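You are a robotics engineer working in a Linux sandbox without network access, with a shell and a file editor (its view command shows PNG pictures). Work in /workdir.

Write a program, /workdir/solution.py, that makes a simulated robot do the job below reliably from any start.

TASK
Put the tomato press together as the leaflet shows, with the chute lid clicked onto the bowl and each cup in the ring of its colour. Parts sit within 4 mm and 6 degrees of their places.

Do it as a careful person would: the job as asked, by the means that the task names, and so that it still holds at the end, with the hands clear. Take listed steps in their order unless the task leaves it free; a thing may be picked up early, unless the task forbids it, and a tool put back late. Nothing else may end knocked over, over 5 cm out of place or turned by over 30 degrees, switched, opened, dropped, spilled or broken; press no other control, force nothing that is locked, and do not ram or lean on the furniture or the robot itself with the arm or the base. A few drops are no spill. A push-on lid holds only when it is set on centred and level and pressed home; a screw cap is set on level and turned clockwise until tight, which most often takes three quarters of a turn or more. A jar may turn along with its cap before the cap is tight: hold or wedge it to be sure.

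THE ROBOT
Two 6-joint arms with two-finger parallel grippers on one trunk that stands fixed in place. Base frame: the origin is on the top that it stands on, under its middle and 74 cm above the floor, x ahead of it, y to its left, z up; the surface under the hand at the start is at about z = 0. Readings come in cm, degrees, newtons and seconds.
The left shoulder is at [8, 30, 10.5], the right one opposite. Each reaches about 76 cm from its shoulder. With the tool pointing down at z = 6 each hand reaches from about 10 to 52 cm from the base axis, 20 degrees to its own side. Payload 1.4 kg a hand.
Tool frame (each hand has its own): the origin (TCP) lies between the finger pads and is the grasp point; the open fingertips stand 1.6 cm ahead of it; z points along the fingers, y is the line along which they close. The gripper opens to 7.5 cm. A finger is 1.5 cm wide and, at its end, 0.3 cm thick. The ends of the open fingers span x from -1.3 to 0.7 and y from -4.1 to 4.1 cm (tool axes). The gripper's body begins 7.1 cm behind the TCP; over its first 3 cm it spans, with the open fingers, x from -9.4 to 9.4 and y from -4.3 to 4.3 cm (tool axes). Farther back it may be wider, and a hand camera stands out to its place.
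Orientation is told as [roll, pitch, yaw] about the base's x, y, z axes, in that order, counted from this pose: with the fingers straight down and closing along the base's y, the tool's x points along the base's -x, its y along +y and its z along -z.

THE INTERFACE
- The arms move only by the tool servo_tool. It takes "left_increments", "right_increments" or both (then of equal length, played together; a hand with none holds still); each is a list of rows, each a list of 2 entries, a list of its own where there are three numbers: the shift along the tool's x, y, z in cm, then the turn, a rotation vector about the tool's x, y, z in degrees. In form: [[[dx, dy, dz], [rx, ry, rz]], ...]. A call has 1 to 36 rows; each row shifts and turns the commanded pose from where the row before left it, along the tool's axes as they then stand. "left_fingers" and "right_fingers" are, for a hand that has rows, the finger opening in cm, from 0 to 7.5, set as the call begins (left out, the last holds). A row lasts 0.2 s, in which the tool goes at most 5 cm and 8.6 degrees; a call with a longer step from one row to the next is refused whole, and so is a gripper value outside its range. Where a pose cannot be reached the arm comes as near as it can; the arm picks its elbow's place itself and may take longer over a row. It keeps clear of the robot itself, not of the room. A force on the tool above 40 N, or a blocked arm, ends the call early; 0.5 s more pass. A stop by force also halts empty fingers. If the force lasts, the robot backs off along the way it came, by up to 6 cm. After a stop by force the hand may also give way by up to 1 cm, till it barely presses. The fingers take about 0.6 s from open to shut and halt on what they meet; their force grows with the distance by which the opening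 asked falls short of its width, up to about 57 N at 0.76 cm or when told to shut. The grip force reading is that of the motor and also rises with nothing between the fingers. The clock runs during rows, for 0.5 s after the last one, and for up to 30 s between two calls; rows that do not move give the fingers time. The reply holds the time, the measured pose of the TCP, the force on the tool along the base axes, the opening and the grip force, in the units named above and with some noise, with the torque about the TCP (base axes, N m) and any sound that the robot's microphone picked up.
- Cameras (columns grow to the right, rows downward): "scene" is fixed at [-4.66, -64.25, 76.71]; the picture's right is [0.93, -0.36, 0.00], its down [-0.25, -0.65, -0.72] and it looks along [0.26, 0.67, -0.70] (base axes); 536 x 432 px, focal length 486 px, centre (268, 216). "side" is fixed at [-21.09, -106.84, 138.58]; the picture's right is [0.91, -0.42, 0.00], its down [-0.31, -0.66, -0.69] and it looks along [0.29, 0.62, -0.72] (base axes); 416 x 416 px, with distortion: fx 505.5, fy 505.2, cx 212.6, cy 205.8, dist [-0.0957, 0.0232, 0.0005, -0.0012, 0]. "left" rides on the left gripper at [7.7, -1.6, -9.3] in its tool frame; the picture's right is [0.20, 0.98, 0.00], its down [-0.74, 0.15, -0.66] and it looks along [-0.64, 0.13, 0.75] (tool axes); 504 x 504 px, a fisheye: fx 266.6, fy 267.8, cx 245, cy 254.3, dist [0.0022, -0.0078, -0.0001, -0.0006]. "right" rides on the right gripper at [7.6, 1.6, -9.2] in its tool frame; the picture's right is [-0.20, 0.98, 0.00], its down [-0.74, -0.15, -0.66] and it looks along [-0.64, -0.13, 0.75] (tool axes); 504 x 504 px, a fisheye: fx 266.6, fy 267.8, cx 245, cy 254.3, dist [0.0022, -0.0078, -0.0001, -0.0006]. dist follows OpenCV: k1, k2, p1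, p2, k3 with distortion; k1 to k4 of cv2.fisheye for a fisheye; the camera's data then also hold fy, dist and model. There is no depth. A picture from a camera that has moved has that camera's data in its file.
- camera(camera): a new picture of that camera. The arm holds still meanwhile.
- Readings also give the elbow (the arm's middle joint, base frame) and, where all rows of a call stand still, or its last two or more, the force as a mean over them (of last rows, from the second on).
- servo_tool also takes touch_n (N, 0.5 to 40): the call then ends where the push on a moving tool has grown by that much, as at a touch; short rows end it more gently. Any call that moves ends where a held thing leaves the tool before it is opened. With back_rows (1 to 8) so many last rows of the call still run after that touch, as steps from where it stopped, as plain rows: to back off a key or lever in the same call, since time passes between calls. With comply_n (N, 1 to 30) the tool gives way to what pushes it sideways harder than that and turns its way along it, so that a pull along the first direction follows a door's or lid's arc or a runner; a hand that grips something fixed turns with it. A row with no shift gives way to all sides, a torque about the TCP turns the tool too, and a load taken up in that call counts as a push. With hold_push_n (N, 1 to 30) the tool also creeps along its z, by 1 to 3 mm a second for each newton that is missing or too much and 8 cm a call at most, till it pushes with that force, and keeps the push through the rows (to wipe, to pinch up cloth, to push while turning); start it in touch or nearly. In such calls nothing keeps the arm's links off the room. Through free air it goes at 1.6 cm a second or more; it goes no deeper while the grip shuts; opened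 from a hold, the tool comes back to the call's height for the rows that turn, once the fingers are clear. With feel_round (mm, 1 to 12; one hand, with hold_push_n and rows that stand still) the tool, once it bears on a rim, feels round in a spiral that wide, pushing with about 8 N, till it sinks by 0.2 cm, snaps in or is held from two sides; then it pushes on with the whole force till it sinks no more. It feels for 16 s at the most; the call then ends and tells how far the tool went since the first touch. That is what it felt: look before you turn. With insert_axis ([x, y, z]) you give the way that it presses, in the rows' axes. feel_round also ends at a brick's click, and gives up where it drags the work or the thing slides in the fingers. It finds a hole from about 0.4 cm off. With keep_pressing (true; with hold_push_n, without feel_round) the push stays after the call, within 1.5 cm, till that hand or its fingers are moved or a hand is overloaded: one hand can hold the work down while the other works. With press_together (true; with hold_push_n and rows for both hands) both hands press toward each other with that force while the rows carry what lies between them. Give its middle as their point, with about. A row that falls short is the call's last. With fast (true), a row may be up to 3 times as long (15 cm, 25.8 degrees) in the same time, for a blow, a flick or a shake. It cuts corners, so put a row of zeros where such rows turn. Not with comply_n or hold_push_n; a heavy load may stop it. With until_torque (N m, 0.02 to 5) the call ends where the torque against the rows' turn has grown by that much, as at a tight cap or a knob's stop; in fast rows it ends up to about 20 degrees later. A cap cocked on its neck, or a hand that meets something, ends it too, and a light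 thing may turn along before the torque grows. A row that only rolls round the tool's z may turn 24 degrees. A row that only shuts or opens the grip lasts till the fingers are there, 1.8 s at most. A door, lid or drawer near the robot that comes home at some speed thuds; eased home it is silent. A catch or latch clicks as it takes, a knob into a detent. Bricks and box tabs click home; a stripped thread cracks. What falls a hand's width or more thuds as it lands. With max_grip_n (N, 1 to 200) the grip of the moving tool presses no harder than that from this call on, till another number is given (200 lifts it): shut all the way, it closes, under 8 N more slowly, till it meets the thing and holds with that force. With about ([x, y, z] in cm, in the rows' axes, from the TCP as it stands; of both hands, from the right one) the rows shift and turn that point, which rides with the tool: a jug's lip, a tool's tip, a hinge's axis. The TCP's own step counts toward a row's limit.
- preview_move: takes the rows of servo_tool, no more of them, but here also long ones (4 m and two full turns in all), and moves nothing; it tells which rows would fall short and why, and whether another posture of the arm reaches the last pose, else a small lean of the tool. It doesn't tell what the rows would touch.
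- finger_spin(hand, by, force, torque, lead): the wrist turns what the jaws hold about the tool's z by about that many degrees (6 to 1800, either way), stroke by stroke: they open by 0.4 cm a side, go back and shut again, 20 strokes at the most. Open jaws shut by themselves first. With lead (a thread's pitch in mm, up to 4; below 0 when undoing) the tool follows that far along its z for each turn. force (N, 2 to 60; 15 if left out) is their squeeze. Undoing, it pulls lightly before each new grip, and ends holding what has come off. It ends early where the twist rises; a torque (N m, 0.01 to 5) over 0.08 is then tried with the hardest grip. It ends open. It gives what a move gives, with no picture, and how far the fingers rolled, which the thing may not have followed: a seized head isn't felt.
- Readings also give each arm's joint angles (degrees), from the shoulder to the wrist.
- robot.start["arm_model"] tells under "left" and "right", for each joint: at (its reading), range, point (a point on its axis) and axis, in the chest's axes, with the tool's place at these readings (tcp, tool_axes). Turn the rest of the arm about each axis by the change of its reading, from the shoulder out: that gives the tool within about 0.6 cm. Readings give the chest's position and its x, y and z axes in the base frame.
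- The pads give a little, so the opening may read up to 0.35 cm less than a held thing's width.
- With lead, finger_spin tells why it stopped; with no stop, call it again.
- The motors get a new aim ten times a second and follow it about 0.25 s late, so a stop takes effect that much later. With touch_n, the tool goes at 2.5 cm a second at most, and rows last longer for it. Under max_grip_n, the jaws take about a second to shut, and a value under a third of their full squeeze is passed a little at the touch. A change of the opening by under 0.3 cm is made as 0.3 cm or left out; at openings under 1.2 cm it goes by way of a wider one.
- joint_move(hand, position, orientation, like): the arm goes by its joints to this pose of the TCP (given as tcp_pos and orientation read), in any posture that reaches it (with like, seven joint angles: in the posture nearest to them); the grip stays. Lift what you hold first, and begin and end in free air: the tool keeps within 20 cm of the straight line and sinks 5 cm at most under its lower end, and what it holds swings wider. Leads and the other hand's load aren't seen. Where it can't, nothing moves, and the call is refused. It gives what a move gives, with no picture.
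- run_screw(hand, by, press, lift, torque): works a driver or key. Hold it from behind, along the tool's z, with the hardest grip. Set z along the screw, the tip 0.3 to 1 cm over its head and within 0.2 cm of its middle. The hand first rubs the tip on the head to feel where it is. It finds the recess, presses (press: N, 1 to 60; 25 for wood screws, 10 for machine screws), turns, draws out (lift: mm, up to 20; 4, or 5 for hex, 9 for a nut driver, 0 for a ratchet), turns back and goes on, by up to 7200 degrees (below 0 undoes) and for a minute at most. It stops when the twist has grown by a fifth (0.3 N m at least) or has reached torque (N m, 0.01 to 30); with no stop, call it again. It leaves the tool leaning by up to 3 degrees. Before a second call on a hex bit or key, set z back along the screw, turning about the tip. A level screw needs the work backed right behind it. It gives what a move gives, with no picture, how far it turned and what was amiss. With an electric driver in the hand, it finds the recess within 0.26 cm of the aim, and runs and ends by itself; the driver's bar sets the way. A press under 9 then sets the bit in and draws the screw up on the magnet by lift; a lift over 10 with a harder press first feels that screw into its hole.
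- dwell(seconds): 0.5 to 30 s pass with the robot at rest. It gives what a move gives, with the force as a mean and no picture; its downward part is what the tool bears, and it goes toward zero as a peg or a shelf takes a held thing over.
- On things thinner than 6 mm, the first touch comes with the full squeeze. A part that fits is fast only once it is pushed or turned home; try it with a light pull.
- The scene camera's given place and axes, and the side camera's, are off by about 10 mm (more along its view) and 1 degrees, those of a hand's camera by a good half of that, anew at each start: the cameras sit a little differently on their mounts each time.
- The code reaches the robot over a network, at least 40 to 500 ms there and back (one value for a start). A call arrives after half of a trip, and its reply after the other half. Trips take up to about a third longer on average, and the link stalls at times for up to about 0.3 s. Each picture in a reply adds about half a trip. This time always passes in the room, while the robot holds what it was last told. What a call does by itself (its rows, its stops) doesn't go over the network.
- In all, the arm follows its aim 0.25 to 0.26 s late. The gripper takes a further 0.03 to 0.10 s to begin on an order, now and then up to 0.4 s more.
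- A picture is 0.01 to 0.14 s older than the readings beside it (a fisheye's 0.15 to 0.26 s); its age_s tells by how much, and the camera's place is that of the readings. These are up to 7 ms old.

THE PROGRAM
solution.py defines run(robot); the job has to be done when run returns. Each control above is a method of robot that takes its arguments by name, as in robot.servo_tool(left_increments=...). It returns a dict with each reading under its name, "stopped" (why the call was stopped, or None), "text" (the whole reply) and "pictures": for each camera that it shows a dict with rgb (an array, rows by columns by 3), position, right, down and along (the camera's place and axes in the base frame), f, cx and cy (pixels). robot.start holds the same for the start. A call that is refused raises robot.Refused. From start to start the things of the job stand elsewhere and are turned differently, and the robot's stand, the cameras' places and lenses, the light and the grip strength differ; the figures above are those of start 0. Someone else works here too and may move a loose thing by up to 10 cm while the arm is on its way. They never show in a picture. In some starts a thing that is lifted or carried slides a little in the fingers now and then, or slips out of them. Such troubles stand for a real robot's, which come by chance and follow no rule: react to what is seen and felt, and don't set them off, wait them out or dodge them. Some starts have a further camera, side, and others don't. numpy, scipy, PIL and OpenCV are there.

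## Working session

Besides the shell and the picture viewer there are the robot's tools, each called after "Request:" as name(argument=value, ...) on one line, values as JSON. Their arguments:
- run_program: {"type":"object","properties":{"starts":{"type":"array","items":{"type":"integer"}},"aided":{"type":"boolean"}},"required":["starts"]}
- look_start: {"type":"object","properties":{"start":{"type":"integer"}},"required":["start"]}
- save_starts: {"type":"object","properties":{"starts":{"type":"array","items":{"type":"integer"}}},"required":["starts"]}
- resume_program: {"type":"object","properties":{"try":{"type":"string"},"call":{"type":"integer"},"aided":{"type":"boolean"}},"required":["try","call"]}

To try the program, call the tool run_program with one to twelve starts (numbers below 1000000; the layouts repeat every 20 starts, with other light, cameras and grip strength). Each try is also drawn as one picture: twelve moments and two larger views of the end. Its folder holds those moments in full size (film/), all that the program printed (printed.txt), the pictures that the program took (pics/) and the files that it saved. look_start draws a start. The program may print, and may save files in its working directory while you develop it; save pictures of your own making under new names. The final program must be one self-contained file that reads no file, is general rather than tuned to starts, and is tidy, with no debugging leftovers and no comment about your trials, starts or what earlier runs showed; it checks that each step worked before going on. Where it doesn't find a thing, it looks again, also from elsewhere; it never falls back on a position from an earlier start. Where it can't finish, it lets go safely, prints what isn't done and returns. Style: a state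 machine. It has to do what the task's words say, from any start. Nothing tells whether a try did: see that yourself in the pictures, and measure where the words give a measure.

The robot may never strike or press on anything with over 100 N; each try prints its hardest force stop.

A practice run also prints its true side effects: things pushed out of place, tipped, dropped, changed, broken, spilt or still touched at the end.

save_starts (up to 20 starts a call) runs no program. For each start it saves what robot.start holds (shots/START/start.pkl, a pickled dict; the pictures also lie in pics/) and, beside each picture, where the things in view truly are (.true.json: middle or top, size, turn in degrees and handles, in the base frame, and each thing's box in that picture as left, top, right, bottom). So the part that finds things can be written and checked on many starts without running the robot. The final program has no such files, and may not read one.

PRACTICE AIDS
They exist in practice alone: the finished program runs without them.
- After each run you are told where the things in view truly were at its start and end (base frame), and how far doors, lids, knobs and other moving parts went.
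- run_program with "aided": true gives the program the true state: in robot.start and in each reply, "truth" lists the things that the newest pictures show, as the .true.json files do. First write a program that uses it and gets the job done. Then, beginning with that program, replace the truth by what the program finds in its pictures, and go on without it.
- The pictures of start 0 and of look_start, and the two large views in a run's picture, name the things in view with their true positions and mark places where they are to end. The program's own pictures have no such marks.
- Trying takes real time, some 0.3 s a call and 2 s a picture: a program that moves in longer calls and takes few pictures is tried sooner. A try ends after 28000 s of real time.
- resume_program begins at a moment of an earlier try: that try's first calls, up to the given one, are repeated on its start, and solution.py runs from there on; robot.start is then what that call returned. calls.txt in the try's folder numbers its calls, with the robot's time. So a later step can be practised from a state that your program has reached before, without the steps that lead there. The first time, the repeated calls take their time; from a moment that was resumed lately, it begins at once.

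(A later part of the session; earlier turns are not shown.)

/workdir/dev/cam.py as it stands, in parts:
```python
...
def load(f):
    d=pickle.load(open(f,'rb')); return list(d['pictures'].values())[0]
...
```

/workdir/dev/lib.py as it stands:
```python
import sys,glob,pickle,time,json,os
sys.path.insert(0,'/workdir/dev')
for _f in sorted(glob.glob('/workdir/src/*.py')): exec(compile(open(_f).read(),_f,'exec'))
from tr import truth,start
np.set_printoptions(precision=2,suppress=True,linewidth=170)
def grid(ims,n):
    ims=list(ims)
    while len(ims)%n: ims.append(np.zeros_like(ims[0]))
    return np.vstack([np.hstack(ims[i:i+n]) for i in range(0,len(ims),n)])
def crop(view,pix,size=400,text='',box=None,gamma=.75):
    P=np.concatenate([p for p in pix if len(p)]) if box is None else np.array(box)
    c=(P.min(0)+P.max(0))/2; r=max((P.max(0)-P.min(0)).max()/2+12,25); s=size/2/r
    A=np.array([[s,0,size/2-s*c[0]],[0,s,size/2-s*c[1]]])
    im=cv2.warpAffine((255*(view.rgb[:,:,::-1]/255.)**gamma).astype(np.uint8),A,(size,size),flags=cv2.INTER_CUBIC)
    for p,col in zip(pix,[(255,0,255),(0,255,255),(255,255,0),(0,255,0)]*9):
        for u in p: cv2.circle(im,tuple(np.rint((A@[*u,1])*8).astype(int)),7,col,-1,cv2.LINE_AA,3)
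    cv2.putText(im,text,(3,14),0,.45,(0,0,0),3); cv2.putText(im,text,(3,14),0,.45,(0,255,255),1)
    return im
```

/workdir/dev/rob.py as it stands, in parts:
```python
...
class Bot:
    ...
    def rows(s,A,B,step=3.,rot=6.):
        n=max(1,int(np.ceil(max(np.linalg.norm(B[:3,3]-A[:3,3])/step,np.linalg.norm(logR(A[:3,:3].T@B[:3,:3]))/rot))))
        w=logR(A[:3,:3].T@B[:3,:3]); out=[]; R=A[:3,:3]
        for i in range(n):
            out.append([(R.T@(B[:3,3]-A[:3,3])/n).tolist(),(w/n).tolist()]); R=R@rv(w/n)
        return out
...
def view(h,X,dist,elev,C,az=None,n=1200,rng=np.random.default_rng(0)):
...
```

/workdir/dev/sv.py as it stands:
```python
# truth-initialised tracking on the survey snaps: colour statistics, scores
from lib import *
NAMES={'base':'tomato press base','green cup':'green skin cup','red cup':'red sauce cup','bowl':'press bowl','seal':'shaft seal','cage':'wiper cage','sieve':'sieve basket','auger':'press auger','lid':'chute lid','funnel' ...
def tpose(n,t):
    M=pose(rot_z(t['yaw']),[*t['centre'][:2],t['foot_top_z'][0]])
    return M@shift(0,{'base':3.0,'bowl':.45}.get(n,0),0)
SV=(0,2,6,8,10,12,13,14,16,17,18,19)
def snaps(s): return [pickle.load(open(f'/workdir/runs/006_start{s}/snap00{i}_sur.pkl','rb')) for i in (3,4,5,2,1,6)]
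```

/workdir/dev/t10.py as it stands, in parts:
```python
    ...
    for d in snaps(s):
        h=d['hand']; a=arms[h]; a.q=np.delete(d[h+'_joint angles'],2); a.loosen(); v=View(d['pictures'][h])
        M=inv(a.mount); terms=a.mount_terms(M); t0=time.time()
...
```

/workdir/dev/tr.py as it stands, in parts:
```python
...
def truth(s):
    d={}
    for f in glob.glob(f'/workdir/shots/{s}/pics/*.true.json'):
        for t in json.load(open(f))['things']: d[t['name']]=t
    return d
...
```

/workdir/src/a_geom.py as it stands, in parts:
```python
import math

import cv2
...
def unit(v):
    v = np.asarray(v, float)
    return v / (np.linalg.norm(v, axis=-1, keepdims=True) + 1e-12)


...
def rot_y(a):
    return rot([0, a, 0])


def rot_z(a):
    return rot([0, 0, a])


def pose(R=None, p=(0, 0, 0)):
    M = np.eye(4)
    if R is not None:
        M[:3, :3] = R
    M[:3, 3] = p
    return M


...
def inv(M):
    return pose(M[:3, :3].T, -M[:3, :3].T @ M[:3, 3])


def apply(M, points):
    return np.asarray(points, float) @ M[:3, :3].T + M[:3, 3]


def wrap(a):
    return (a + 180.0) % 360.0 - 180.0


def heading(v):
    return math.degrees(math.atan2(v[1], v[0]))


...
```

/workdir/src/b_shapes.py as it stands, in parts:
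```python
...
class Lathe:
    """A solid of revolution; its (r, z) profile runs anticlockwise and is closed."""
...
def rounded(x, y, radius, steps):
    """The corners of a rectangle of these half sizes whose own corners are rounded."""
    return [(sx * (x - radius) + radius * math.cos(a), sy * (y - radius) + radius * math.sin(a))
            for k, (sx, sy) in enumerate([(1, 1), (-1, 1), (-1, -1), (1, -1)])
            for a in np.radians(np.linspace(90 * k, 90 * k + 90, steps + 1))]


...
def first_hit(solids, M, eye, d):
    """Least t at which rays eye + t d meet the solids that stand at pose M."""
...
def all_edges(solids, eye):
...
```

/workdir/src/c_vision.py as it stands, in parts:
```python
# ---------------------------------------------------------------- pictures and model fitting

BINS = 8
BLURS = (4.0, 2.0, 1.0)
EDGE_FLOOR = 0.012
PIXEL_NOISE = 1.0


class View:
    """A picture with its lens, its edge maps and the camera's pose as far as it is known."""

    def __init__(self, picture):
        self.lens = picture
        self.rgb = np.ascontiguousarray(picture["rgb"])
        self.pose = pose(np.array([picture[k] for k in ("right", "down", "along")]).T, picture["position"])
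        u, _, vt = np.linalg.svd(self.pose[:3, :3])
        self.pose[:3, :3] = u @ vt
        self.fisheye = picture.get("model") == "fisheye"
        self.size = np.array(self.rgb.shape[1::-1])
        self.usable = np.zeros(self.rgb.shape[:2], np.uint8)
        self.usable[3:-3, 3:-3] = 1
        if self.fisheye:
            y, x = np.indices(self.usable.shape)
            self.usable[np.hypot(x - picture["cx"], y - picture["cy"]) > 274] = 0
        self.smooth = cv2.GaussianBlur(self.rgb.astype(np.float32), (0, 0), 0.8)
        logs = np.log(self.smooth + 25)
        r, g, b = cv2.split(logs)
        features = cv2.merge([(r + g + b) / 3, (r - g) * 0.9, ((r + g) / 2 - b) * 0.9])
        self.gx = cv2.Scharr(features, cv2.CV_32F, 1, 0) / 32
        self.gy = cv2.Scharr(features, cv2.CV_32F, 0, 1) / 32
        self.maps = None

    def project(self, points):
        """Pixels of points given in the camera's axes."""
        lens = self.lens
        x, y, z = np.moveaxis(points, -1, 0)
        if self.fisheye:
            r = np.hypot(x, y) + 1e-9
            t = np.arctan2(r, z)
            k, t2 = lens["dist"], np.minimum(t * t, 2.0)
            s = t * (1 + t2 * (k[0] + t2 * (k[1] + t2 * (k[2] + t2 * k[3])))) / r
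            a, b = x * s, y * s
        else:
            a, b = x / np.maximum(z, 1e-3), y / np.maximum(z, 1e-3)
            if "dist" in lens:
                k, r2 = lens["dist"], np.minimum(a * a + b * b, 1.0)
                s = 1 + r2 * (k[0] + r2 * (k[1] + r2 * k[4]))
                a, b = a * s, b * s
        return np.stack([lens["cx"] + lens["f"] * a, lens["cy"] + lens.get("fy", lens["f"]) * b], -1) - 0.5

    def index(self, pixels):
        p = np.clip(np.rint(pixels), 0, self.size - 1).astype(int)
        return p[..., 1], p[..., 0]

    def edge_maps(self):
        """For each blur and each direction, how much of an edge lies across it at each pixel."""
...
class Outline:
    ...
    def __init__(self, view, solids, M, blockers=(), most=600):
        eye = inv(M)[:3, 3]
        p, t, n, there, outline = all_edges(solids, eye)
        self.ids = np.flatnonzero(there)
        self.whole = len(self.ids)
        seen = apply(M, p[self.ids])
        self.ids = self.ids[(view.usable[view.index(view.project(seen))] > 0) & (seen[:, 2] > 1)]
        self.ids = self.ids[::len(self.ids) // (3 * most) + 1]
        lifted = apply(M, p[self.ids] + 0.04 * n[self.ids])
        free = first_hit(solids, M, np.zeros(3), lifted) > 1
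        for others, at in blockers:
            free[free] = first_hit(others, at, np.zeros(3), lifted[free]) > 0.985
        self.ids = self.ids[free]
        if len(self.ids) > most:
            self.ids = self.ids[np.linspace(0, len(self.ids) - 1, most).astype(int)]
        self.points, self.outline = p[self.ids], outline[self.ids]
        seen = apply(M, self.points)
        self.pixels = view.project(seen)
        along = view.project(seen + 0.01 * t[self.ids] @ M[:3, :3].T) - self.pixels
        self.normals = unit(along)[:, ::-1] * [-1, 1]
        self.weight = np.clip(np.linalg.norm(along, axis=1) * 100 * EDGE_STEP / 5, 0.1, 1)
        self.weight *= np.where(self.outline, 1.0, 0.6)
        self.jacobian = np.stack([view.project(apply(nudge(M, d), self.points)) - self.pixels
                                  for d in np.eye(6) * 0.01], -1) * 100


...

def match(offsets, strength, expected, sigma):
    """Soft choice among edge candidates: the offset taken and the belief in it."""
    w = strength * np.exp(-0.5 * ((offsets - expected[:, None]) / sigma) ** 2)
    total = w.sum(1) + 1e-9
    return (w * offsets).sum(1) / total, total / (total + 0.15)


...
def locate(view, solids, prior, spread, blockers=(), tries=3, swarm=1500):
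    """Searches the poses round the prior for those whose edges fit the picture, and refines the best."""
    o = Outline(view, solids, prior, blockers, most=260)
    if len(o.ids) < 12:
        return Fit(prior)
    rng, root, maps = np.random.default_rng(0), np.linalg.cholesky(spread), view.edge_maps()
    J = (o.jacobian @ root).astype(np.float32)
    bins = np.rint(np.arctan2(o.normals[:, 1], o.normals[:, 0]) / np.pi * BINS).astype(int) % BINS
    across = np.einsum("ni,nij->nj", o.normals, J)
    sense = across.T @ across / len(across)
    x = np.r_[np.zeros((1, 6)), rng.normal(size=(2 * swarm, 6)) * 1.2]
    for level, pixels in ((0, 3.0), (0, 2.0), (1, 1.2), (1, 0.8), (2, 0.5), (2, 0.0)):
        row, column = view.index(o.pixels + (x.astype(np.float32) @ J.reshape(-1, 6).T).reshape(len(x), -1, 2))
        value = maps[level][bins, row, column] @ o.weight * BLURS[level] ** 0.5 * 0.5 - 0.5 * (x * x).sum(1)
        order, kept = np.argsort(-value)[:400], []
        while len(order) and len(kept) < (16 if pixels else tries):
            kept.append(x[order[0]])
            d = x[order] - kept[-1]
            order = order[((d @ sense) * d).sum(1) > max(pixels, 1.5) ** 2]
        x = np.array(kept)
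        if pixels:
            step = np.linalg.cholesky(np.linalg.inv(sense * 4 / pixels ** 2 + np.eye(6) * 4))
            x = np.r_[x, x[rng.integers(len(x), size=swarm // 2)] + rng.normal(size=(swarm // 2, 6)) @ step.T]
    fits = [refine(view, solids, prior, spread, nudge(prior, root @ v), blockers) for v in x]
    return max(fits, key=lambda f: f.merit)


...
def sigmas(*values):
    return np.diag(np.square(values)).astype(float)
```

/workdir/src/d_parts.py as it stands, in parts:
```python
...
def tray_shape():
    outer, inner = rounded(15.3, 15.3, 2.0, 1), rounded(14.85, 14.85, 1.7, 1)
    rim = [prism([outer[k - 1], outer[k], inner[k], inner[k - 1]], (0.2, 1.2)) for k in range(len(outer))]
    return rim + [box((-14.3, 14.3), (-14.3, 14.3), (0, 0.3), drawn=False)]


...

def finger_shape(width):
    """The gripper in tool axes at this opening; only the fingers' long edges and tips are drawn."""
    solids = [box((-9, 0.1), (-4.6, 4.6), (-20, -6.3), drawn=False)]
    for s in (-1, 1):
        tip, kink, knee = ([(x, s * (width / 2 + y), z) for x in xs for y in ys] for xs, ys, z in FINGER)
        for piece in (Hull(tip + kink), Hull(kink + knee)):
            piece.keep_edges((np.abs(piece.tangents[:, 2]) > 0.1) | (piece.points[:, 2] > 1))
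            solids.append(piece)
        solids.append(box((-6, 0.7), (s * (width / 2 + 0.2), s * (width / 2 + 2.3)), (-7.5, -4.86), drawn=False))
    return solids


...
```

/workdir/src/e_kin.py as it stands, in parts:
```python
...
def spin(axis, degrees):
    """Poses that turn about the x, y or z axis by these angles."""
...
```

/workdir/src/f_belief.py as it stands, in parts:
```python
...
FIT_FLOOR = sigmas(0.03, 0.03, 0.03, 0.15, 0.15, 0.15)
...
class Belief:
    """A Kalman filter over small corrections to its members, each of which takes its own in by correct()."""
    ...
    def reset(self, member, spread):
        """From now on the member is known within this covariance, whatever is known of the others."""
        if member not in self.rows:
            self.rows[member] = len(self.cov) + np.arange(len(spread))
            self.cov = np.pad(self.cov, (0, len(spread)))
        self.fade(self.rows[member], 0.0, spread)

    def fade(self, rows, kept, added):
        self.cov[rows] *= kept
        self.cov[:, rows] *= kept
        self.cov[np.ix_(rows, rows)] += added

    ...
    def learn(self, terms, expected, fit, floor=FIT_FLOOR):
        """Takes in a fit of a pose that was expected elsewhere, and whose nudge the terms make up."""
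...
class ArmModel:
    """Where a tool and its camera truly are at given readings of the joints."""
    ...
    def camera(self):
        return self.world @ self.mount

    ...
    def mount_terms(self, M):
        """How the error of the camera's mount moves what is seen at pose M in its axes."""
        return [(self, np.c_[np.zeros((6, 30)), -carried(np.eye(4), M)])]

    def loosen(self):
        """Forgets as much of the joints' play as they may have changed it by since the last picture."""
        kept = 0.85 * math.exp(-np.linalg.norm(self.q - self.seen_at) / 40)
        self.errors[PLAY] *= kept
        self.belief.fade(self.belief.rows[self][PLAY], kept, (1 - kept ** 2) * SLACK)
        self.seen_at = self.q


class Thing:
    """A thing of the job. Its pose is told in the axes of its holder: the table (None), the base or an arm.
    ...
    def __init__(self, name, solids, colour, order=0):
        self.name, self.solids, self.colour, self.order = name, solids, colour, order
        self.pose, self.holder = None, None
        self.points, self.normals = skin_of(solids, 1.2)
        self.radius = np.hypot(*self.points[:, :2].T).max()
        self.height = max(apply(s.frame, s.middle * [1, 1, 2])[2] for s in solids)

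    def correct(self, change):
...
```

View /workdir/out/a.png

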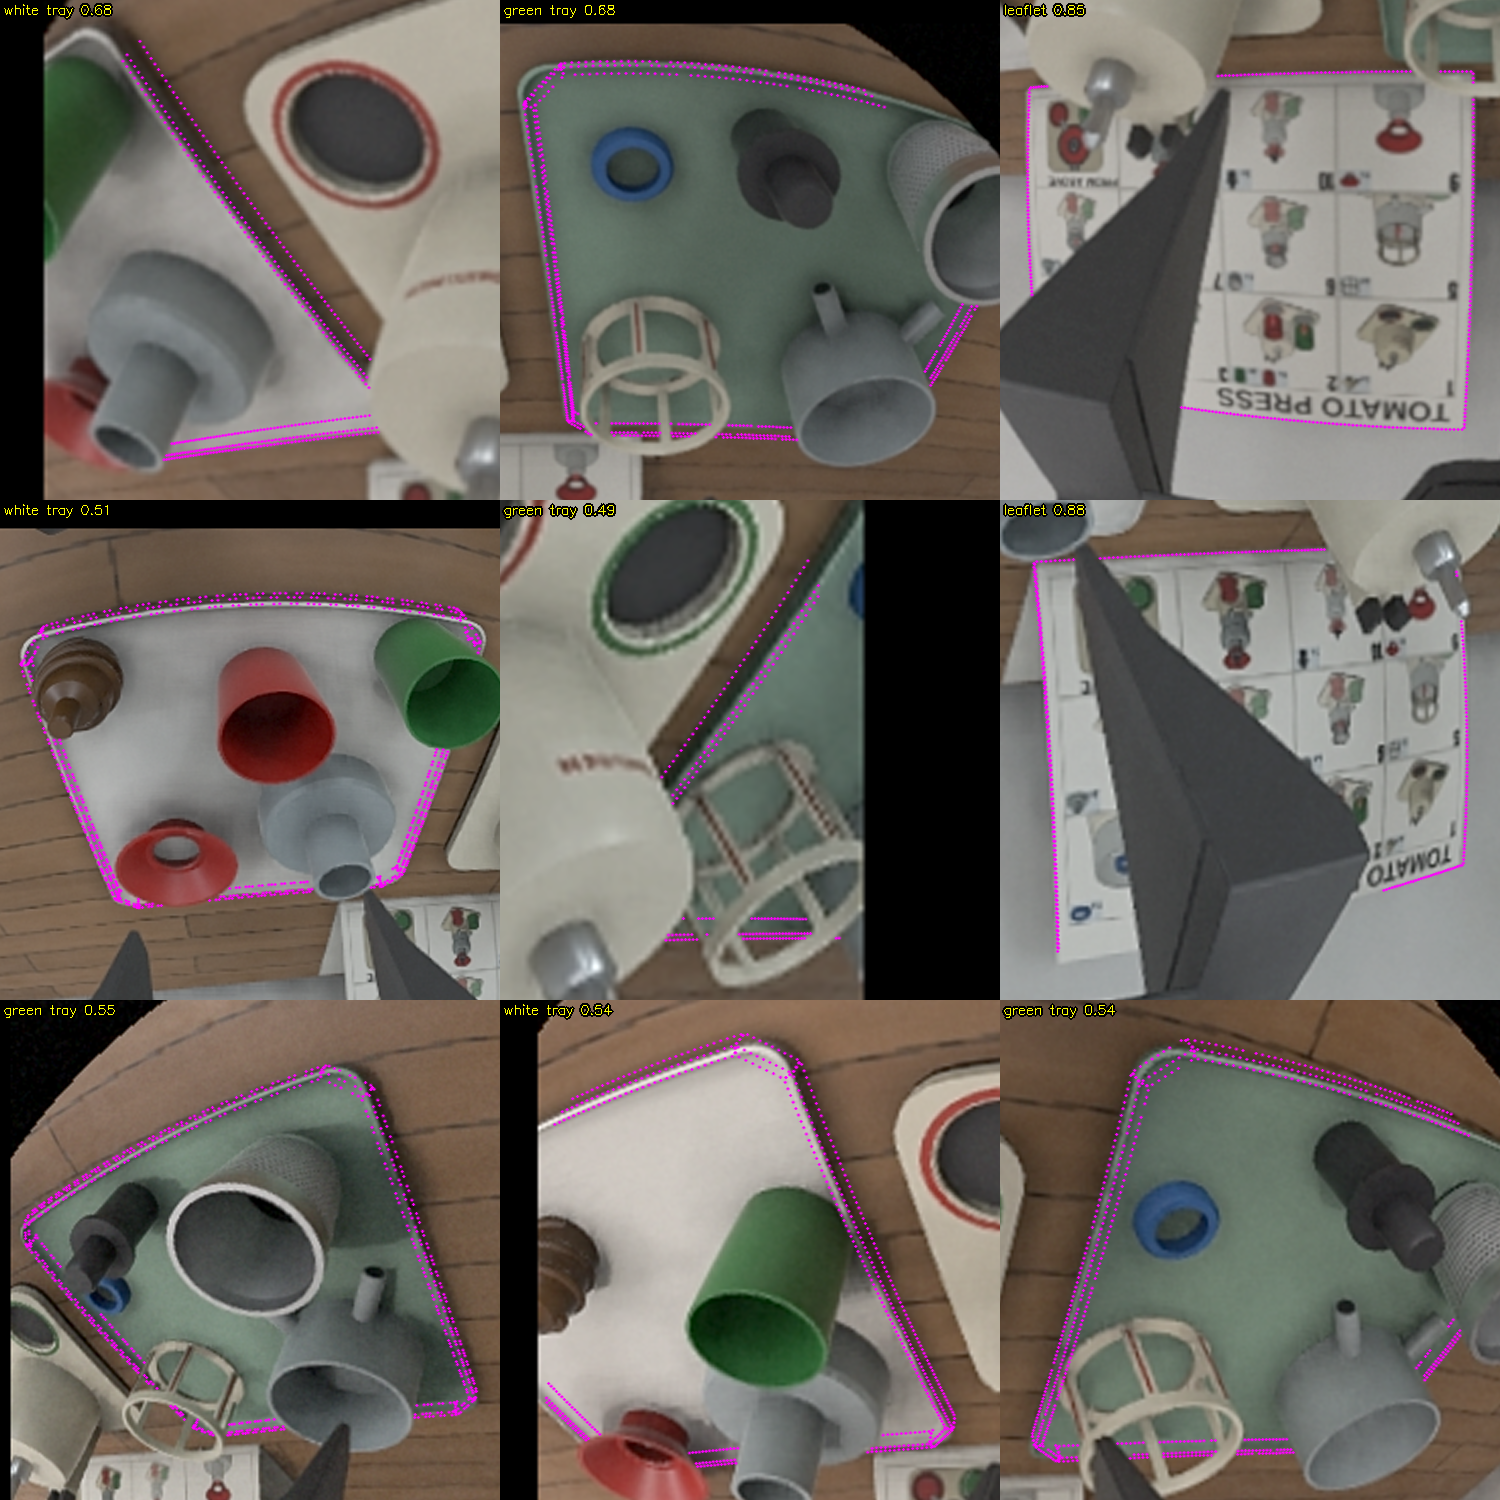

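```bash
cd /workdir/dev; python - <<'E'
from sv import *
out=pickle.load(open('col.pkl','rb'))
def feat(c):
    l=np.log(c+8); return np.c_[l.mean(1),l[:,0]-l[:,1],(l[:,0]+l[:,1])/2-l[:,2]]
for n in list(NAMES)[:-1]:
    R=[r for r in out if r['n']==n and r['frac']>.25 and r['dist']<50 and len(r['col'])>8]
    F=np.concatenate([feat(r['col'])-feat(r['white'][None])*[0,1,1] for r in R])
    print(n,np.percentile(F,[15,50,85],axis=0).T.round(2).tolist())
print(feat(np.array([r['white'] for r in out])).mean(0))
print([ (truth(s)['white drying tray']['size'][:2],truth(s)['green drying tray']['size'][:2]) for s in range(0,20,2)])
E
```

```text
base [[3.77, 4.62, 5.05], [-0.0, 0.03, 0.06], [-0.0, 0.12, 0.16]]
green cup [[3.31, 3.89, 4.19], [-0.86, -0.56, -0.36], [0.21, 0.27, 0.35]]
red cup [[2.96, 3.75, 4.19], [0.83, 1.15, 1.67], [0.49, 0.68, 1.01]]
bowl [[4.09, 4.4, 4.63], [-0.09, -0.07, -0.04], [-0.06, -0.04, -0.0]]
seal [[3.62, 4.06, 4.3], [-0.55, -0.48, -0.41], [-0.76, -0.68, -0.55]]
cage [[4.45, 4.8, 5.01], [-0.02, 0.03, 0.06], [0.11, 0.13, 0.16]]
sieve [[3.84, 4.25, 4.68], [-0.1, -0.04, 0.01], [-0.02, 0.0, 0.05]]
auger [[3.54, 3.85, 4.18], [0.23, 0.31, 0.37], [0.3, 0.44, 0.62]]
lid [[4.44, 4.71, 4.88], [-0.07, -0.04, -0.02], [-0.05, -0.02, 0.0]]
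funnel [[3.82, 4.1, 4.41], [0.71, 0.94, 1.22], [0.41, 0.56, 0.72]]
pusher [[3.27, 3.54, 3.81], [-0.11, -0.02, 0.01], [-0.04, -0.01, 0.03]]
white tray [[4.61, 4.96, 5.17], [0.01, 0.04, 0.08], [0.04, 0.06, 0.09]]
green tray [[4.11, 4.4, 4.6], [-0.2, -0.18, -0.14], [0.02, 0.04, 0.08]]
[3.66 0.01 0.05]
[([31.0, 30.0], [31.0, 30.0]), ([31.0, 30.0], [31.0, 30.0]), ([31.0, 30.0], [31.0, 30.0]), ([31.0, 30.0], [31.0, 30.0]), ([31.0, 30.0], [31.0, 30.0]), ([31.0, 30.0], [31.0, 30.0]), ([31.0, 30.0], [31.0, 30.0]), ([31.0, 30.0], [31.0, 30.0]), ([31.0, 30.0], [31.0, 30.0]), ([31.0, 30.0], [31.0, 30.0])]
```

```bash
cd /workdir; python - <<'E'
import re
p='src/c_vision.py'; s=open(p).read()
s=s.replace('''        self.maps = None

    def project''','''        self.maps = None
        r, g, b = cv2.split(np.log(self.smooth + 8))
        self.tints = cv2.merge([(r + g + b) / 3, r - g, (r + g) / 2 - b])
        self.tints[..., 1:] -= np.median(self.tints[GRIPPER_PATCH], (0, 1))[1:]

    def likeness(self, colour):
        """For each pixel, how well (0 to 1) it goes with a colour: the mean and the spread of three tints."""
        off = (((self.tints - np.float32(colour[0])) / np.float32(colour[1])) ** 2).sum(2)
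        return self.usable / (1 + (off / 5) ** 2)

    def project''')
s=s.replace('''PIXEL_NOISE = 1.0
''','''PIXEL_NOISE = 1.0
GRIPPER_PATCH = np.s_[430:480, 200:290]
''')
old=s[s.index('        lens = self.lens\n'):s.index('    def index')]
new='''        lens = self.lens
        x, y, z = np.moveaxis(points, -1, 0)
        r = np.sqrt(x * x + y * y) + 1e-9
        t = np.arctan2(r, z)
        k, t2 = [float(v) for v in lens["dist"]], np.minimum(t * t, 2.0)
        s = t * (1 + t2 * (k[0] + t2 * (k[1] + t2 * (k[2] + t2 * k[3])))) / r
        return np.stack([lens["cx"] + lens["f"] * x * s, lens["cy"] + lens["fy"] * y * s], -1) - 0.5

'''
s=s.replace(old,new)
s=s.replace('''        self.fisheye = picture.get("model") == "fisheye"
''','')
old=s[s.index('        self.pose = pose(np.array([picture'):s.index('        self.size =')]
s=s.replace(old,'')
s=s.replace('''        if self.fisheye:
            y, x = np.indices(self.usable.shape)
            self.usable[np.hypot(x - picture["cx"], y - picture["cy"]) > 274] = 0
''','''        y, x = np.indices(self.usable.shape)
        self.usable[np.hypot(x - picture["cx"], y - picture["cy"]) > 274] = 0
''')
s=s.replace('''"""A picture with its lens, its edge maps and the camera's pose as far as it is known."""''','''"""A picture of a hand's camera with its fisheye lens, its tints and its edge maps."""''')
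s=s.replace('''        self.points, self.outline = p[self.ids], outline[self.ids]
''','''        self.points, self.tangents, self.outline = p[self.ids], t[self.ids], outline[self.ids]
''').replace("0.01 * t[self.ids] @","0.01 * self.tangents @")
s=s.replace('''    bins = np.rint(np.arctan2(o.normals[:, 1], o.normals[:, 0]) / np.pi * BINS).astype(int) % BINS
''','''    bins = bin_of(o.normals)
''')
s=s.replace('''def match(offsets''','''def bin_of(normals):
    return np.rint(np.arctan2(normals[..., 1], normals[..., 0]) / np.pi * BINS).astype(int) % BINS


def match(offsets''')
open(p,'w').write(s)

p='src/d_parts.py'; s=open(p).read()
s=s.replace("rounded(15.3, 15.3, 2.0, 1), rounded(14.85, 14.85, 1.7, 1)","rounded(15.5, 15.0, 1.6, 1), rounded(15.05, 14.55, 1.3, 1)")
s=s.replace("box((-14.3, 14.3), (-14.3, 14.3), (0, 0.3), drawn=False)","box((-14.6, 14.6), (-14.1, 14.1), (0, 0.3), drawn=False)")
s=s.replace("def finger_shape(width):","@functools.lru_cache(64)\ndef finger_shape(width):")
open(p,'w').write(s)
p='src/a_geom.py'; s=open(p).read()
s=s.replace("import math\n","import functools\nimport math\n")
open(p,'w').write(s)
E
cat > src/g_scene.py <<'E'
# ---------------------------------------------------------------- finding and following the things

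#        name: shape, order, colour (mean and spread of brightness, red over green, yellow over blue)
LOOKS = {
    "green cup": (cup_shape, 0, ((3.8, -0.6, 0.28), (0.5, 0.2, 0.12))),
    "red cup": (cup_shape, 0, ((3.7, 1.2, 0.72), (0.6, 0.35, 0.25))),
    "base": (base_shape, 1, ((4.75, 0.03, 0.13), (0.4, 0.04, 0.04))),
    "bowl": (bowl_shape, 1, ((4.4, -0.07, -0.035), (0.3, 0.04, 0.04))),
    "funnel": (funnel_shape, 0, ((4.1, 0.95, 0.57), (0.4, 0.27, 0.18))),
    "lid": (lid_shape, 0, ((4.7, -0.045, -0.025), (0.3, 0.04, 0.04))),
    "sieve": (sieve_shape, 0, ((4.25, -0.04, 0.01), (0.45, 0.06, 0.05))),
    "cage": (cage_shape, 6, ((4.75, 0.03, 0.13), (0.35, 0.05, 0.04))),
    "pusher": (pusher_shape, 0, ((3.5, -0.03, -0.01), (0.3, 0.07, 0.05))),
    "auger": (auger_shape, 2, ((3.85, 0.31, 0.45), (0.35, 0.08, 0.16))),
    "seal": (seal_shape, 0, ((4.0, -0.48, -0.66), (0.45, 0.12, 0.16))),
    "green tray": (tray_shape, 2, ((4.4, -0.18, 0.045), (0.3, 0.04, 0.04))),
    "white tray": (tray_shape, 2, ((4.9, 0.04, 0.06), (0.35, 0.04, 0.04))),
}
TRAYS = ("green tray", "white tray")
TABLE = np.stack(np.meshgrid(np.arange(-4, 60, 0.6), np.arange(-85, 85, 0.6)), -1).reshape(-1, 2)
MAST = [Lathe([(0, 0), (5.2, 0), (5.2, 5), (0, 5)], drawn=False),
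        Lathe([(0, 0), (3, 0), (3, 90), (0, 90)], pose(rot_y(-12), (0, 0, 4)), drawn=False)]
STANDING = sigmas(0.7, 0.7, 0.2, 0.15, 0.15, 5)
GOOD_FIT, FAIR_FIT, LEAST_EDGES = 0.6, 0.5, 14


class Hunt:
    """A search of the whole table, in one picture, for a thing that stands upright on it."""

    def __init__(self, view, camera, thing, blockers):
        self.view, self.thing, self.eye, self.to_camera = view, thing, camera[:3, 3], inv(camera)
        self.rng, self.outlines = np.random.default_rng(0), {}
        self.free = view.usable.copy()
        for solid in blockers[0][0]:
            corners = view.project(apply(blockers[0][1], solid.points))
            cv2.fillConvexPoly(self.free, cv2.convexHull(corners.astype(np.int32)), 0)
        self.likeness = view.likeness(thing.colour) * self.free

    def bearing(self, places):
        return np.degrees(np.arctan2(self.eye[1] - places[:, 1], self.eye[0] - places[:, 0]))

    def pixels(self, places, points):
        """Where these points of the thing would show, for each of its places (x, y, turn)."""
        M = spin(2, places[:, 2])
        M[:, :2, 3], M[:, 2, 3] = places[:, :2], self.thing.stands_at
        M = (self.to_camera @ M).astype(np.float32)
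        return self.view.project(points.astype(np.float32) @ M[:, :3, :3].swapaxes(1, 2) + M[:, None, :3, 3])

    def colour(self, places, count):
        points = self.thing.points[np.linspace(0, len(self.thing.points) - 1, count).astype(int)]
        at = self.view.index(self.pixels(places, points))
        return self.likeness[at].sum(1) / np.maximum(self.free[at].sum(1), 0.5 * count)

    def outline(self, far, bearing):
        """Edge points, and points just beyond them, as they show from that far and that side."""
        if (far, bearing) not in self.outlines:
            eye = rot_z(bearing) @ [far, 0, self.eye[2]]
            p, t, n, there, _ = all_edges(self.thing.solids, eye)
            k = np.flatnonzero(there)
            k = k[::len(k) // 250 + 1]
            k = k[first_hit(self.thing.solids, np.eye(4), eye, p[k] + 0.04 * n[k] - eye) > 1]
            k = k[np.linspace(0, len(k) - 1, 70).astype(int)]
            self.outlines[far, bearing] = np.stack([p[k], p[k] + 0.05 * t[k]])
        return self.outlines[far, bearing]

    def edges(self, places, level):
        far = 8 * np.rint(np.linalg.norm(places[:, :2] - self.eye[:2], axis=1) / 8) + 0.1
        bearing = 30 * np.rint((self.bearing(places) - places[:, 2]) % (360 / (self.thing.order or 360)) / 30)
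        keys, which = np.unique(np.c_[far, bearing], axis=0, return_inverse=True)
        value = np.zeros(len(places))
        for k, key in enumerate(keys):
            at, beyond = (self.pixels(places[which == k], p) for p in self.outline(*key))
            index = self.view.index(at)
            seen = self.view.edge_maps()[level][(bin_of((beyond - at)[..., ::-1] * [-1, 1]), *index)]
            value[which == k] = (seen * self.free[index]).sum(1) / np.maximum(self.free[index].sum(1), 45)
        return value * BLURS[level]

    def turned(self, places):
        """The places with their turns brought into one period; a round thing faces the eye."""
        order, bearing = self.thing.order, self.bearing(places)
        places[:, 2] = bearing - ((bearing - places[:, 2]) % (360 / order) if order else 0)
        return places

    def best_places(self, allowed, count):
        places = self.turned(np.c_[allowed, self.rng.uniform(0, 360, len(allowed))])
        places = places[self.colour(places, 12) > 0.25]
        places = places[self.rng.permutation(len(places))[:4000]]
        lever = np.array([1, 1, math.radians(self.thing.radius) if self.thing.order else 0])
        for level, step in ((0, 0.1 * self.thing.radius), (0, 0.05 * self.thing.radius), (1, 0.2), (1, 0)):
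            if not len(places):
                return []
            value = self.edges(places, level) + 0.5 * self.colour(places, 40)
            order, kept = np.argsort(-value)[:500], []
            while len(order) and len(kept) < (24 if step > 0.2 else 8 if step else count):
                kept.append(places[order[0]])
                order = order[np.linalg.norm((places[order] - kept[-1]) * lever, axis=1) > max(2 * step, 1.0)]
            places = np.array(kept)
            if step:
                more = np.repeat(places, 50, 0) + self.rng.normal(size=(50 * len(kept), 3)) * step / (lever + 1e-9)
                places = self.turned(np.r_[places, more])
        return [pose(rot_z(a), (x, y, self.thing.stands_at)) for x, y, a in places]


class Scene:
    """All that the hands' cameras have told of the things and of the arms."""

    def __init__(self):
        self.belief = Belief()
        self.arms = {name: ArmModel(name, self.belief) for name in SIDES}
        self.things = {name: Thing(name, shape(), colour, order) for name, (shape, order, colour) in LOOKS.items()}

    def known(self):
        return [thing for thing in self.things.values() if thing.pose is not None]

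    def put(self, thing, holder, world, spread):
        """The thing now rides with this holder, at that pose within that covariance."""
        thing.holder, thing.pose = holder, world if holder is None else inv(holder.world) @ world
        self.belief.reset(thing, spread)

    def blockers(self, arm, thing):
        to_camera = inv(arm.camera)
        return [(finger_shape(round(arm.width, 1)), inv(arm.mount))] + [
            (other.solids, to_camera @ other.world) for other in self.known() if other is not thing]

    def sight(self, arm, thing):
        """The pose that the thing should have in the camera's axes, and the terms of its error."""
        world = thing.world
        M = inv(arm.camera) @ world
        return M, thing.terms(world) + [(member, -J) for member, J in arm.terms(world)] + arm.mount_terms(M)

    def fit_fingers(self, arm, view):
        M = inv(arm.mount)
        terms = arm.mount_terms(M)
        fit = locate(view, finger_shape(round(arm.width, 2)), M, self.belief.spread(terms), tries=5)
        if fit.score > GOOD_FIT:
            self.belief.learn(terms, M, fit)

    def colour_share(self, view, thing, M, blockers):
        """How well the colour goes with the thing where it would show at pose M, and what share of it would."""
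        step = len(thing.points) // 200 + 1
        points, normals = apply(M, thing.points[::step]), thing.normals[::step] @ M[:3, :3].T
        points = (points + 0.05 * normals)[(unit(-points) * normals).sum(1) > 0.2]
        points = points[first_hit(thing.solids, M, np.zeros(3), points) > 1]
        whole = len(points)
        points = points[view.usable[view.index(view.project(points))] > 0]
        for solids, at in blockers:
            points = points[first_hit(solids, at, np.zeros(3), points) > 1]
        likeness = view.likeness(thing.colour)[view.index(view.project(points))]
        return likeness.sum() / max(len(points), 1), len(points) / max(whole, 1)

    def follow(self, arm, view, thing, doubt=None):
        """Fits a known thing to a picture: True if it is there, False if not, None if the picture can't tell.

        With a doubt, the thing may have moved by that covariance since it was last seen."""
        (M, terms), blockers = self.sight(arm, thing), self.blockers(arm, thing)
        spread = self.belief.spread(terms) + FIT_FLOOR
        fit = locate(view, thing.solids, M, spread, blockers)
        if doubt is not None and fit.score < 0.7:
            moved = locate(view, thing.solids, M, spread + doubt, blockers, tries=5)
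            if moved.score > max(fit.score + 0.08, FAIR_FIT) and moved.count > LEAST_EDGES:
                self.belief.fade(self.belief.rows[thing], 1.0, doubt)
                fit = moved
        thing.fit = fit
        if fit.count < LEAST_EDGES:
            return None
        if fit.score < FAIR_FIT:
            return False
        self.belief.learn(terms, M, fit, thing.floor)
        return True

    def open_places(self, thing):
        """The places on the table where the thing could stand."""
        places = TABLE[np.linalg.norm(TABLE, axis=1) > 4 + thing.foot]
        for other in self.known():
            if other is not thing and other.holder is None and (other.name in TRAYS) == (thing.name in TRAYS):
                places = places[np.linalg.norm(places - other.pose[:2, 3], axis=1) > 0.8 * (thing.foot + other.foot)]
        return places

    def find(self, arm, view, thing):
        """Looks for a thing whose place isn't known; tells whether it was found."""
        blockers, found = self.blockers(arm, thing), []
        standing = STANDING * (np.diag([1, 1, 0.01, 1, 1, 1]) if thing.stands_at == 0 else 1)
        for world in Hunt(view, arm.camera, thing, blockers).best_places(self.open_places(thing), 3):
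            self.put(thing, None, world, standing)
            M, terms = self.sight(arm, thing)
            fit = locate(view, thing.solids, M, self.belief.spread(terms), blockers, swarm=600)
            colour, share = self.colour_share(view, thing, fit.pose, blockers)
            thing.pose, fit.colour, fit.share = None, colour, share
            found.append((fit.score + 0.3 * colour, world, fit))
        if not found:
            return False
        _, world, fit = max(found, key=lambda f: f[0])
        thing.fit = fit
        tray = thing.name in TRAYS
        if fit.score < (FAIR_FIT if tray else GOOD_FIT) or fit.colour < 0.45 or fit.share < 0.6 or fit.count < 30:
            return False
        self.put(thing, None, world, standing)
        M, terms = self.sight(arm, thing)
        self.belief.learn(terms, M, fit, thing.floor)
        return True
E
python - <<'E'
p='/workdir/src/f_belief.py'; s=open(p).read()
s=s.replace('''        self.pose, self.holder = None, None
''','''        self.pose, self.holder, self.fit = None, None, None
''')
s=s.replace('''        self.height = max(apply(s.frame, s.middle * [1, 1, 2])[2] for s in solids)
''','''        self.height = self.points[:, 2].max()
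        self.foot = np.abs(self.points[:, :2]).max(0).min()
        self.stands_at = 0.3 if self.radius < 12 else 0
        self.floor = FIT_FLOOR * (100 if self.height < 2 < 12 < self.radius else 1)
''')
open(p,'w').write(s)
E
cat > dev/t12.py <<'E'
from sv import *
cv2.setNumThreads(1)
L=[]
for s in (map(int,sys.argv[1:]) if sys.argv[1:] else SV):
    S=Scene(); tr=truth(s); T0=time.time()
    for i,d in enumerate(snaps(s)):
        h=d['hand']; a=S.arms[h]; a.q=np.delete(d[h+'_joint angles'],2); a.loosen(); v=View(d['pictures'][h])
        S.fit_fingers(a,v)
        for t in S.known(): S.follow(a,v,t)
        for n,t in S.things.items():
            if t.pose is None:
                t.fit=None; t0=time.time(); ok=S.find(a,v,t); f=t.fit
                if f is not None and NAMES[n] in tr:
                    W=a.camera@f.pose; P=tpose(n,tr[NAMES[n]]); e=np.linalg.norm((W-P)[:2,3]); ye=(heading(W[:,0])-heading(P[:,0]))*t.order; ye=wrap(ye)/max(t.order,1)
                    L.append((s,i,n,ok,e,ye,f.score,f.colour,f.share,f.count,time.time()-t0))
                    if ok and (e>3 or abs(ye)>12): print('  WRONG',L[-1][:4],np.array(L[-1][4:]))
        if all(t.pose is not None for t in S.things.values()): break
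    E={n:np.linalg.norm((t.pose-tpose(n,tr[NAMES[n]]))[:2,3]) for n,t in S.things.items() if t.pose is not None and NAMES[n] in tr}
    print(s,'pics',i+1,'missing',[n for n,t in S.things.items() if t.pose is None],'maxerr',round(max(E.values()),2),round(time.time()-T0))
pickle.dump(L,open(f'det{sys.argv[1] if sys.argv[1:] else ""}.pkl','wb'))
E
cd dev; export OMP_NUM_THREADS=1 OPENBLAS_NUM_THREADS=1; (python t12.py 0 2 6 8 10 12 & python t12.py 13 14 16 17 18 19; wait)
```

```text
  WRONG (0, 1, 'auger', True) [  1.63 -58.71   0.71   0.8    1.    93.4    1.16]
  WRONG (0, 3, 'white tray', True) [ 37.28 -82.33   0.51   0.65   0.77 108.6    1.41]
0 pics 5 missing [] maxerr 37.5 27
  WRONG (2, 1, 'auger', True) [  0.53 -12.3    0.73   0.77   1.    86.89   0.96]
2 pics 6 missing ['white tray'] maxerr 0.83 24
  WRONG (6, 2, 'auger', True) [  1.68 -44.34   0.73   0.78   1.    66.2    0.86]
6 pics 6 missing ['green tray'] maxerr 1.88 28
  WRONG (8, 2, 'auger', True) [  1.63 -29.38   0.63   0.84   0.98  68.03   0.86]
8 pics 6 missing ['white tray'] maxerr 1.74 30
  WRONG (10, 0, 'bowl', True) [  1.11 137.02   0.69   0.69   0.98 104.47   0.81]
10 pics 6 missing [] maxerr 1.98 34
  WRONG (12, 0, 'red cup', True) [ 3.51  0.    0.89  0.83  0.86 41.46  0.43]
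  WRONG (12, 0, 'funnel', True) [ 3.11  0.    0.7   0.75  1.   56.27  0.58]
  WRONG (12, 0, 'sieve', True) [ 21.05   0.     0.64   0.49   1.   120.97   0.63]
  WRONG (12, 1, 'auger', True) [  1.72 -18.87   0.77   0.79   1.    88.91   0.9 ]
12 pics 6 missing ['cage', 'white tray'] maxerr 21.13 29
  WRONG (13, 1, 'auger', True) [  0.5  -23.76   0.69   0.8    1.    96.08   1.06]
13 pics 6 missing ['green tray', 'white tray'] maxerr 0.58 30
  WRONG (14, 0, 'base', True) [  4.21   4.31   0.75   0.69   0.77 134.16   1.81]
  WRONG (14, 0, 'bowl', True) [  1.25 154.37   0.75   0.77   1.   123.71   0.83]
  WRONG (14, 1, 'green cup', True) [ 5.34  0.    0.83  0.75  1.   82.4   0.5 ]
  WRONG (14, 1, 'funnel', True) [ 6.51  0.    0.71  0.78  1.   86.83  0.62]
  WRONG (14, 1, 'lid', True) [  5.55   0.     0.74   0.81   1.   109.91   0.6 ]
  WRONG (14, 5, 'red cup', True) [ 5.54  0.    0.9   0.84  1.   57.34  0.55]
  WRONG (14, 5, 'auger', True) [  5.25 -12.91   0.77   0.74   1.    79.01   0.83]
  WRONG (14, 5, 'white tray', True) [  3.68   3.35   0.68   0.6    0.61 203.97   1.12]
14 pics 6 missing [] maxerr 6.62 32
  WRONG (16, 0, 'bowl', True) [  3.27   2.31   0.7    0.76   0.82 109.73   0.73]
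  WRONG (16, 0, 'sieve', True) [  3.38   0.     0.78   0.74   1.   131.74   0.55]
  WRONG (16, 0, 'cage', True) [  3.72  -0.9    0.65   0.77   1.   154.62   0.87]
  WRONG (16, 0, 'pusher', True) [ 3.89  0.    0.68  0.67  1.   49.89  0.42]
  WRONG (16, 0, 'seal', True) [ 3.88  0.    0.69  0.74  1.   32.38  0.4 ]
  WRONG (16, 1, 'green cup', True) [ 3.12  0.    0.88  0.79  1.   70.45  0.47]
  WRONG (16, 1, 'base', True) [  3.09  -1.24   0.8    0.59   1.   230.51   2.41]
  WRONG (16, 1, 'funnel', True) [ 3.52  0.    0.73  0.74  0.75 54.61  0.57]
  WRONG (16, 2, 'green tray', True) [  3.82  -1.03   0.58   0.51   0.61 196.52   1.06]
  WRONG (16, 5, 'auger', True) [  2.89 -20.07   0.67   0.83   1.    59.86   0.85]
16 pics 6 missing [] maxerr 4.04 33
  WRONG (17, 1, 'auger', True) [  1.72 -39.66   0.7    0.84   0.71  72.35   0.82]
17 pics 6 missing ['green tray', 'white tray'] maxerr 2.16 29
  WRONG (18, 0, 'bowl', True) [  0.7  -62.81   0.69   0.86   0.95  97.93   0.87]
  WRONG (18, 2, 'auger', True) [  0.67 -26.89   0.73   0.81   1.    72.39   0.85]
18 pics 6 missing ['green tray', 'white tray'] maxerr 1.03 28
  WRONG (19, 1, 'auger', True) [ 0.57 14.16  0.77  0.81  1.   97.78  0.88]
19 pics 6 missing ['green tray', 'white tray'] maxerr 0.55 28
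```

```bash
cd /workdir/dev; python - <<'E'
from sv import *
L=pickle.load(open('det0.pkl','rb'))+pickle.load(open('det13.pkl','rb'))
for n in NAMES:
    R=[l for l in L if l[2]==n]
    if not R: continue
    g=np.array([l[6:10] for l in R if l[4]<7]); b=np.array([l[6:10] for l in R if l[4]>=7]).reshape(-1,4)
    acc=np.array([l[6:10] for l in R if l[4]<7 and l[3]]).reshape(-1,4)
    print(n,'good',len(g),'acc',len(acc),acc.min(0) if len(acc) else '','bad',len(b),b[np.argsort(-b[:,0]-.3*b[:,1])[:2]].tolist() and b[np.argsort(-b[:,0]-.3*b[:,1])[:2]].round(2).tolist())
for l in L:
    if 'tray' in l[2] and l[4]<8 and l[1]<3: print(l[:4],np.array(l[4:]))
for s in range(20):
    tr=truth(s); p=apply(inv(tpose('t',tr['green drying tray'])),tr['shaft seal']['centre']); print(s,(np.array([15.05,14.55])-abs(p[:2])).round(1),end='; ')
E
```

```text
base good 16 acc 12 [  0.61   0.55   0.77 134.16] bad 0 []
green cup good 15 acc 12 [ 0.7   0.72  0.79 39.61] bad 2 [[0.49, 0.17, 1.0, 57.97], [0.45, 0.14, 1.0, 85.63]]
red cup good 14 acc 12 [ 0.7   0.66  0.69 32.2 ] bad 18 [[0.68, 0.06, 1.0, 37.49], [0.44, 0.51, 0.64, 25.15]]
bowl good 12 acc 12 [ 0.68  0.69  0.82 96.61] bad 0 []
seal good 13 acc 12 [ 0.69  0.74  0.66 32.38] bad 0 []
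cage good 11 acc 11 [  0.65   0.74   1.   154.62] bad 6 [[0.26, 0.75, 1.0, 114.29], [0.22, 0.78, 0.93, 167.7]]
sieve good 13 acc 11 [  0.71   0.73   1.   110.76] bad 27 [[0.7, 0.35, 1.0, 130.67], [0.64, 0.49, 1.0, 120.97]]
auger good 13 acc 12 [ 0.63  0.67  0.71 59.86] bad 26 [[0.4, 0.94, 0.98, 67.59], [0.33, 0.93, 1.0, 85.42]]
lid good 13 acc 12 [ 0.65  0.74  0.81 54.56] bad 3 [[0.43, 0.39, 1.0, 134.44], [0.44, 0.34, 1.0, 130.52]]
funnel good 12 acc 12 [ 0.64  0.63  0.75 52.72] bad 5 [[0.38, 0.59, 0.41, 21.33], [0.38, 0.34, 0.8, 62.41]]
pusher good 12 acc 12 [ 0.68  0.64  0.67 41.54] bad 4 [[0.45, 0.75, 0.52, 15.15], [0.5, 0.55, 1.0, 76.6]]
white tray good 30 acc 4 [  0.52   0.6    0.61 171.78] bad 38 [[0.51, 0.65, 0.77, 108.6], [0.49, 0.67, 0.41, 63.3]]
green tray good 36 acc 7 [  0.58   0.51   0.6  181.46] bad 5 [[0.6, 0.25, 0.26, 174.61], [0.39, 0.82, 0.35, 38.27]]
(0, 0, 'green tray', True) [  0.97  -4.29   0.66   0.7    0.64 243.79   1.08]
(0, 0, 'white tray', False) [  3.74  86.41   0.66   0.64   0.36 101.97   1.17]
(0, 1, 'white tray', False) [  1.13  -2.14   0.69   0.71   0.48 231.62   1.32]
(2, 0, 'green tray', True) [  0.61  -3.32   0.69   0.76   0.62 263.04   1.07]
(2, 1, 'white tray', False) [  0.55  -0.15   0.69   0.83   0.52 254.31   1.41]
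(6, 0, 'green tray', False) [  1.92  -4.46   0.61   0.83   0.44 197.89   0.96]
(6, 0, 'white tray', False) [  2.23  -3.05   0.55   0.76   0.6  166.11   1.23]
(6, 1, 'white tray', False) [  2.04  87.65   0.69   0.85   0.53 229.61   1.19]
(6, 2, 'white tray', False) [  1.06  87.6    0.49   0.77   0.52 153.91   1.24]
(8, 0, 'green tray', False) [  1.61 -89.68   0.59   0.9    0.4  151.42   0.89]
(8, 0, 'white tray', False) [  3.09 -88.86   0.51   0.73   0.52 161.46   1.12]
(8, 1, 'white tray', False) [  0.98   0.54   0.71   0.81   0.54 226.97   1.29]
(10, 0, 'green tray', False) [  1.44   0.41   0.72   0.65   0.56 200.32   1.01]
(10, 1, 'green tray', False) [  1.6   -0.12   0.61   0.84   0.54 191.74   1.1 ]
(10, 2, 'green tray', False) [  1.41   0.26   0.64   0.79   0.56 191.52   1.12]
(12, 0, 'green tray', False) [  1.76  89.41   0.58   0.74   0.39 217.47   1.  ]
(12, 0, 'white tray', False) [  1.04 -90.     0.53   0.65   0.44 162.93   1.26]
(12, 1, 'white tray', False) [  1.44  -0.06   0.72   0.8    0.57 230.81   1.26]
(12, 2, 'white tray', False) [  0.3   89.61   0.53   0.72   0.43 148.87   1.27]
(13, 0, 'green tray', False) [  0.53   0.84   0.61   0.8    0.51 239.45   1.03]
(13, 1, 'green tray', False) [ 1.24  2.56  0.59  0.44  0.15 34.12  0.75]
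(13, 1, 'white tray', False) [  0.34   0.63   0.72   0.74   0.51 237.11   1.33]
(13, 2, 'green tray', False) [  7.38 -89.77   0.47   0.22   0.3  143.2    0.84]
(14, 0, 'green tray', False) [  2.12   3.51   0.68   0.78   0.59 220.97   1.07]
(14, 1, 'green tray', False) [  3.2  -87.79   0.49   0.86   0.52 164.2    1.  ]
(14, 1, 'white tray', False) [  6.1    3.37   0.65   0.68   0.54 197.3    1.14]
(14, 2, 'green tray', True) [  2.16   3.25   0.69   0.77   0.62 217.41   1.05]
(14, 2, 'white tray', False) [  5.62 -86.83   0.65   0.59   0.38  83.81   1.18]
(16, 0, 'green tray', False) [  3.52   0.02   0.65   0.68   0.49 193.76   1.07]
(16, 1, 'green tray', False) [  4.27  88.9    0.55   0.87   0.56 173.05   1.07]
(16, 2, 'green tray', True) [  3.82  -1.03   0.58   0.51   0.61 196.52   1.06]
(17, 0, 'green tray', False) [  2.31  -1.07   0.62   0.78   0.55 236.79   1.08]
(17, 0, 'white tray', False) [  1.22 -89.94   0.57   0.8    0.45 127.02   1.18]
(17, 1, 'green tray', False) [  2.9  -37.55   0.5    0.69   0.14  28.39   0.83]
(17, 1, 'white tray', False) [  2.6   88.89   0.66   0.86   0.53 237.04   1.31]
(17, 2, 'green tray', False) [  6.84  86.71   0.51   0.21   0.11 121.96   0.82]
(18, 0, 'green tray', False) [  1.54  89.96   0.68   0.75   0.44 197.66   0.96]
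(18, 0, 'white tray', False) [  1.48 -88.6    0.57   0.76   0.49 162.47   1.24]
(18, 1, 'white tray', False) [  1.06   0.49   0.72   0.83   0.58 225.15   1.28]
(19, 0, 'green tray', False) [  5.99 -87.52   0.42   0.87   0.5  186.77   0.98]
(19, 1, 'green tray', False) [  3.91 -41.81   0.4    0.3    0.18  33.22   0.83]
(19, 1, 'white tray', False) [  0.46   0.79   0.76   0.81   0.59 234.31   1.26]
0 [5.1 5.7]; 1 [3.4 9. ]; 2 [ 5.8 10.7]; 3 [3.  2.1]; 4 [12.5 12.6]; 5 [7.3 4.2]; 6 [10.3 12.1]; 7 [11.3 12.1]; 8 [6.2 4.5]; 9 [4.4 8.6]; 10 [3.9 9. ]; 11 [ 4.6 10.6]; 12 [7.3 6. ]; 13 [5.  5.7]; 14 [ 6.2 10.9]; 15 [2.2 5.5]; 16 [ 3.1 11.9]; 17 [ 2.3 10.4]; 18 [5.1 5.7]; 19 [ 2.3 10.2]; 
```

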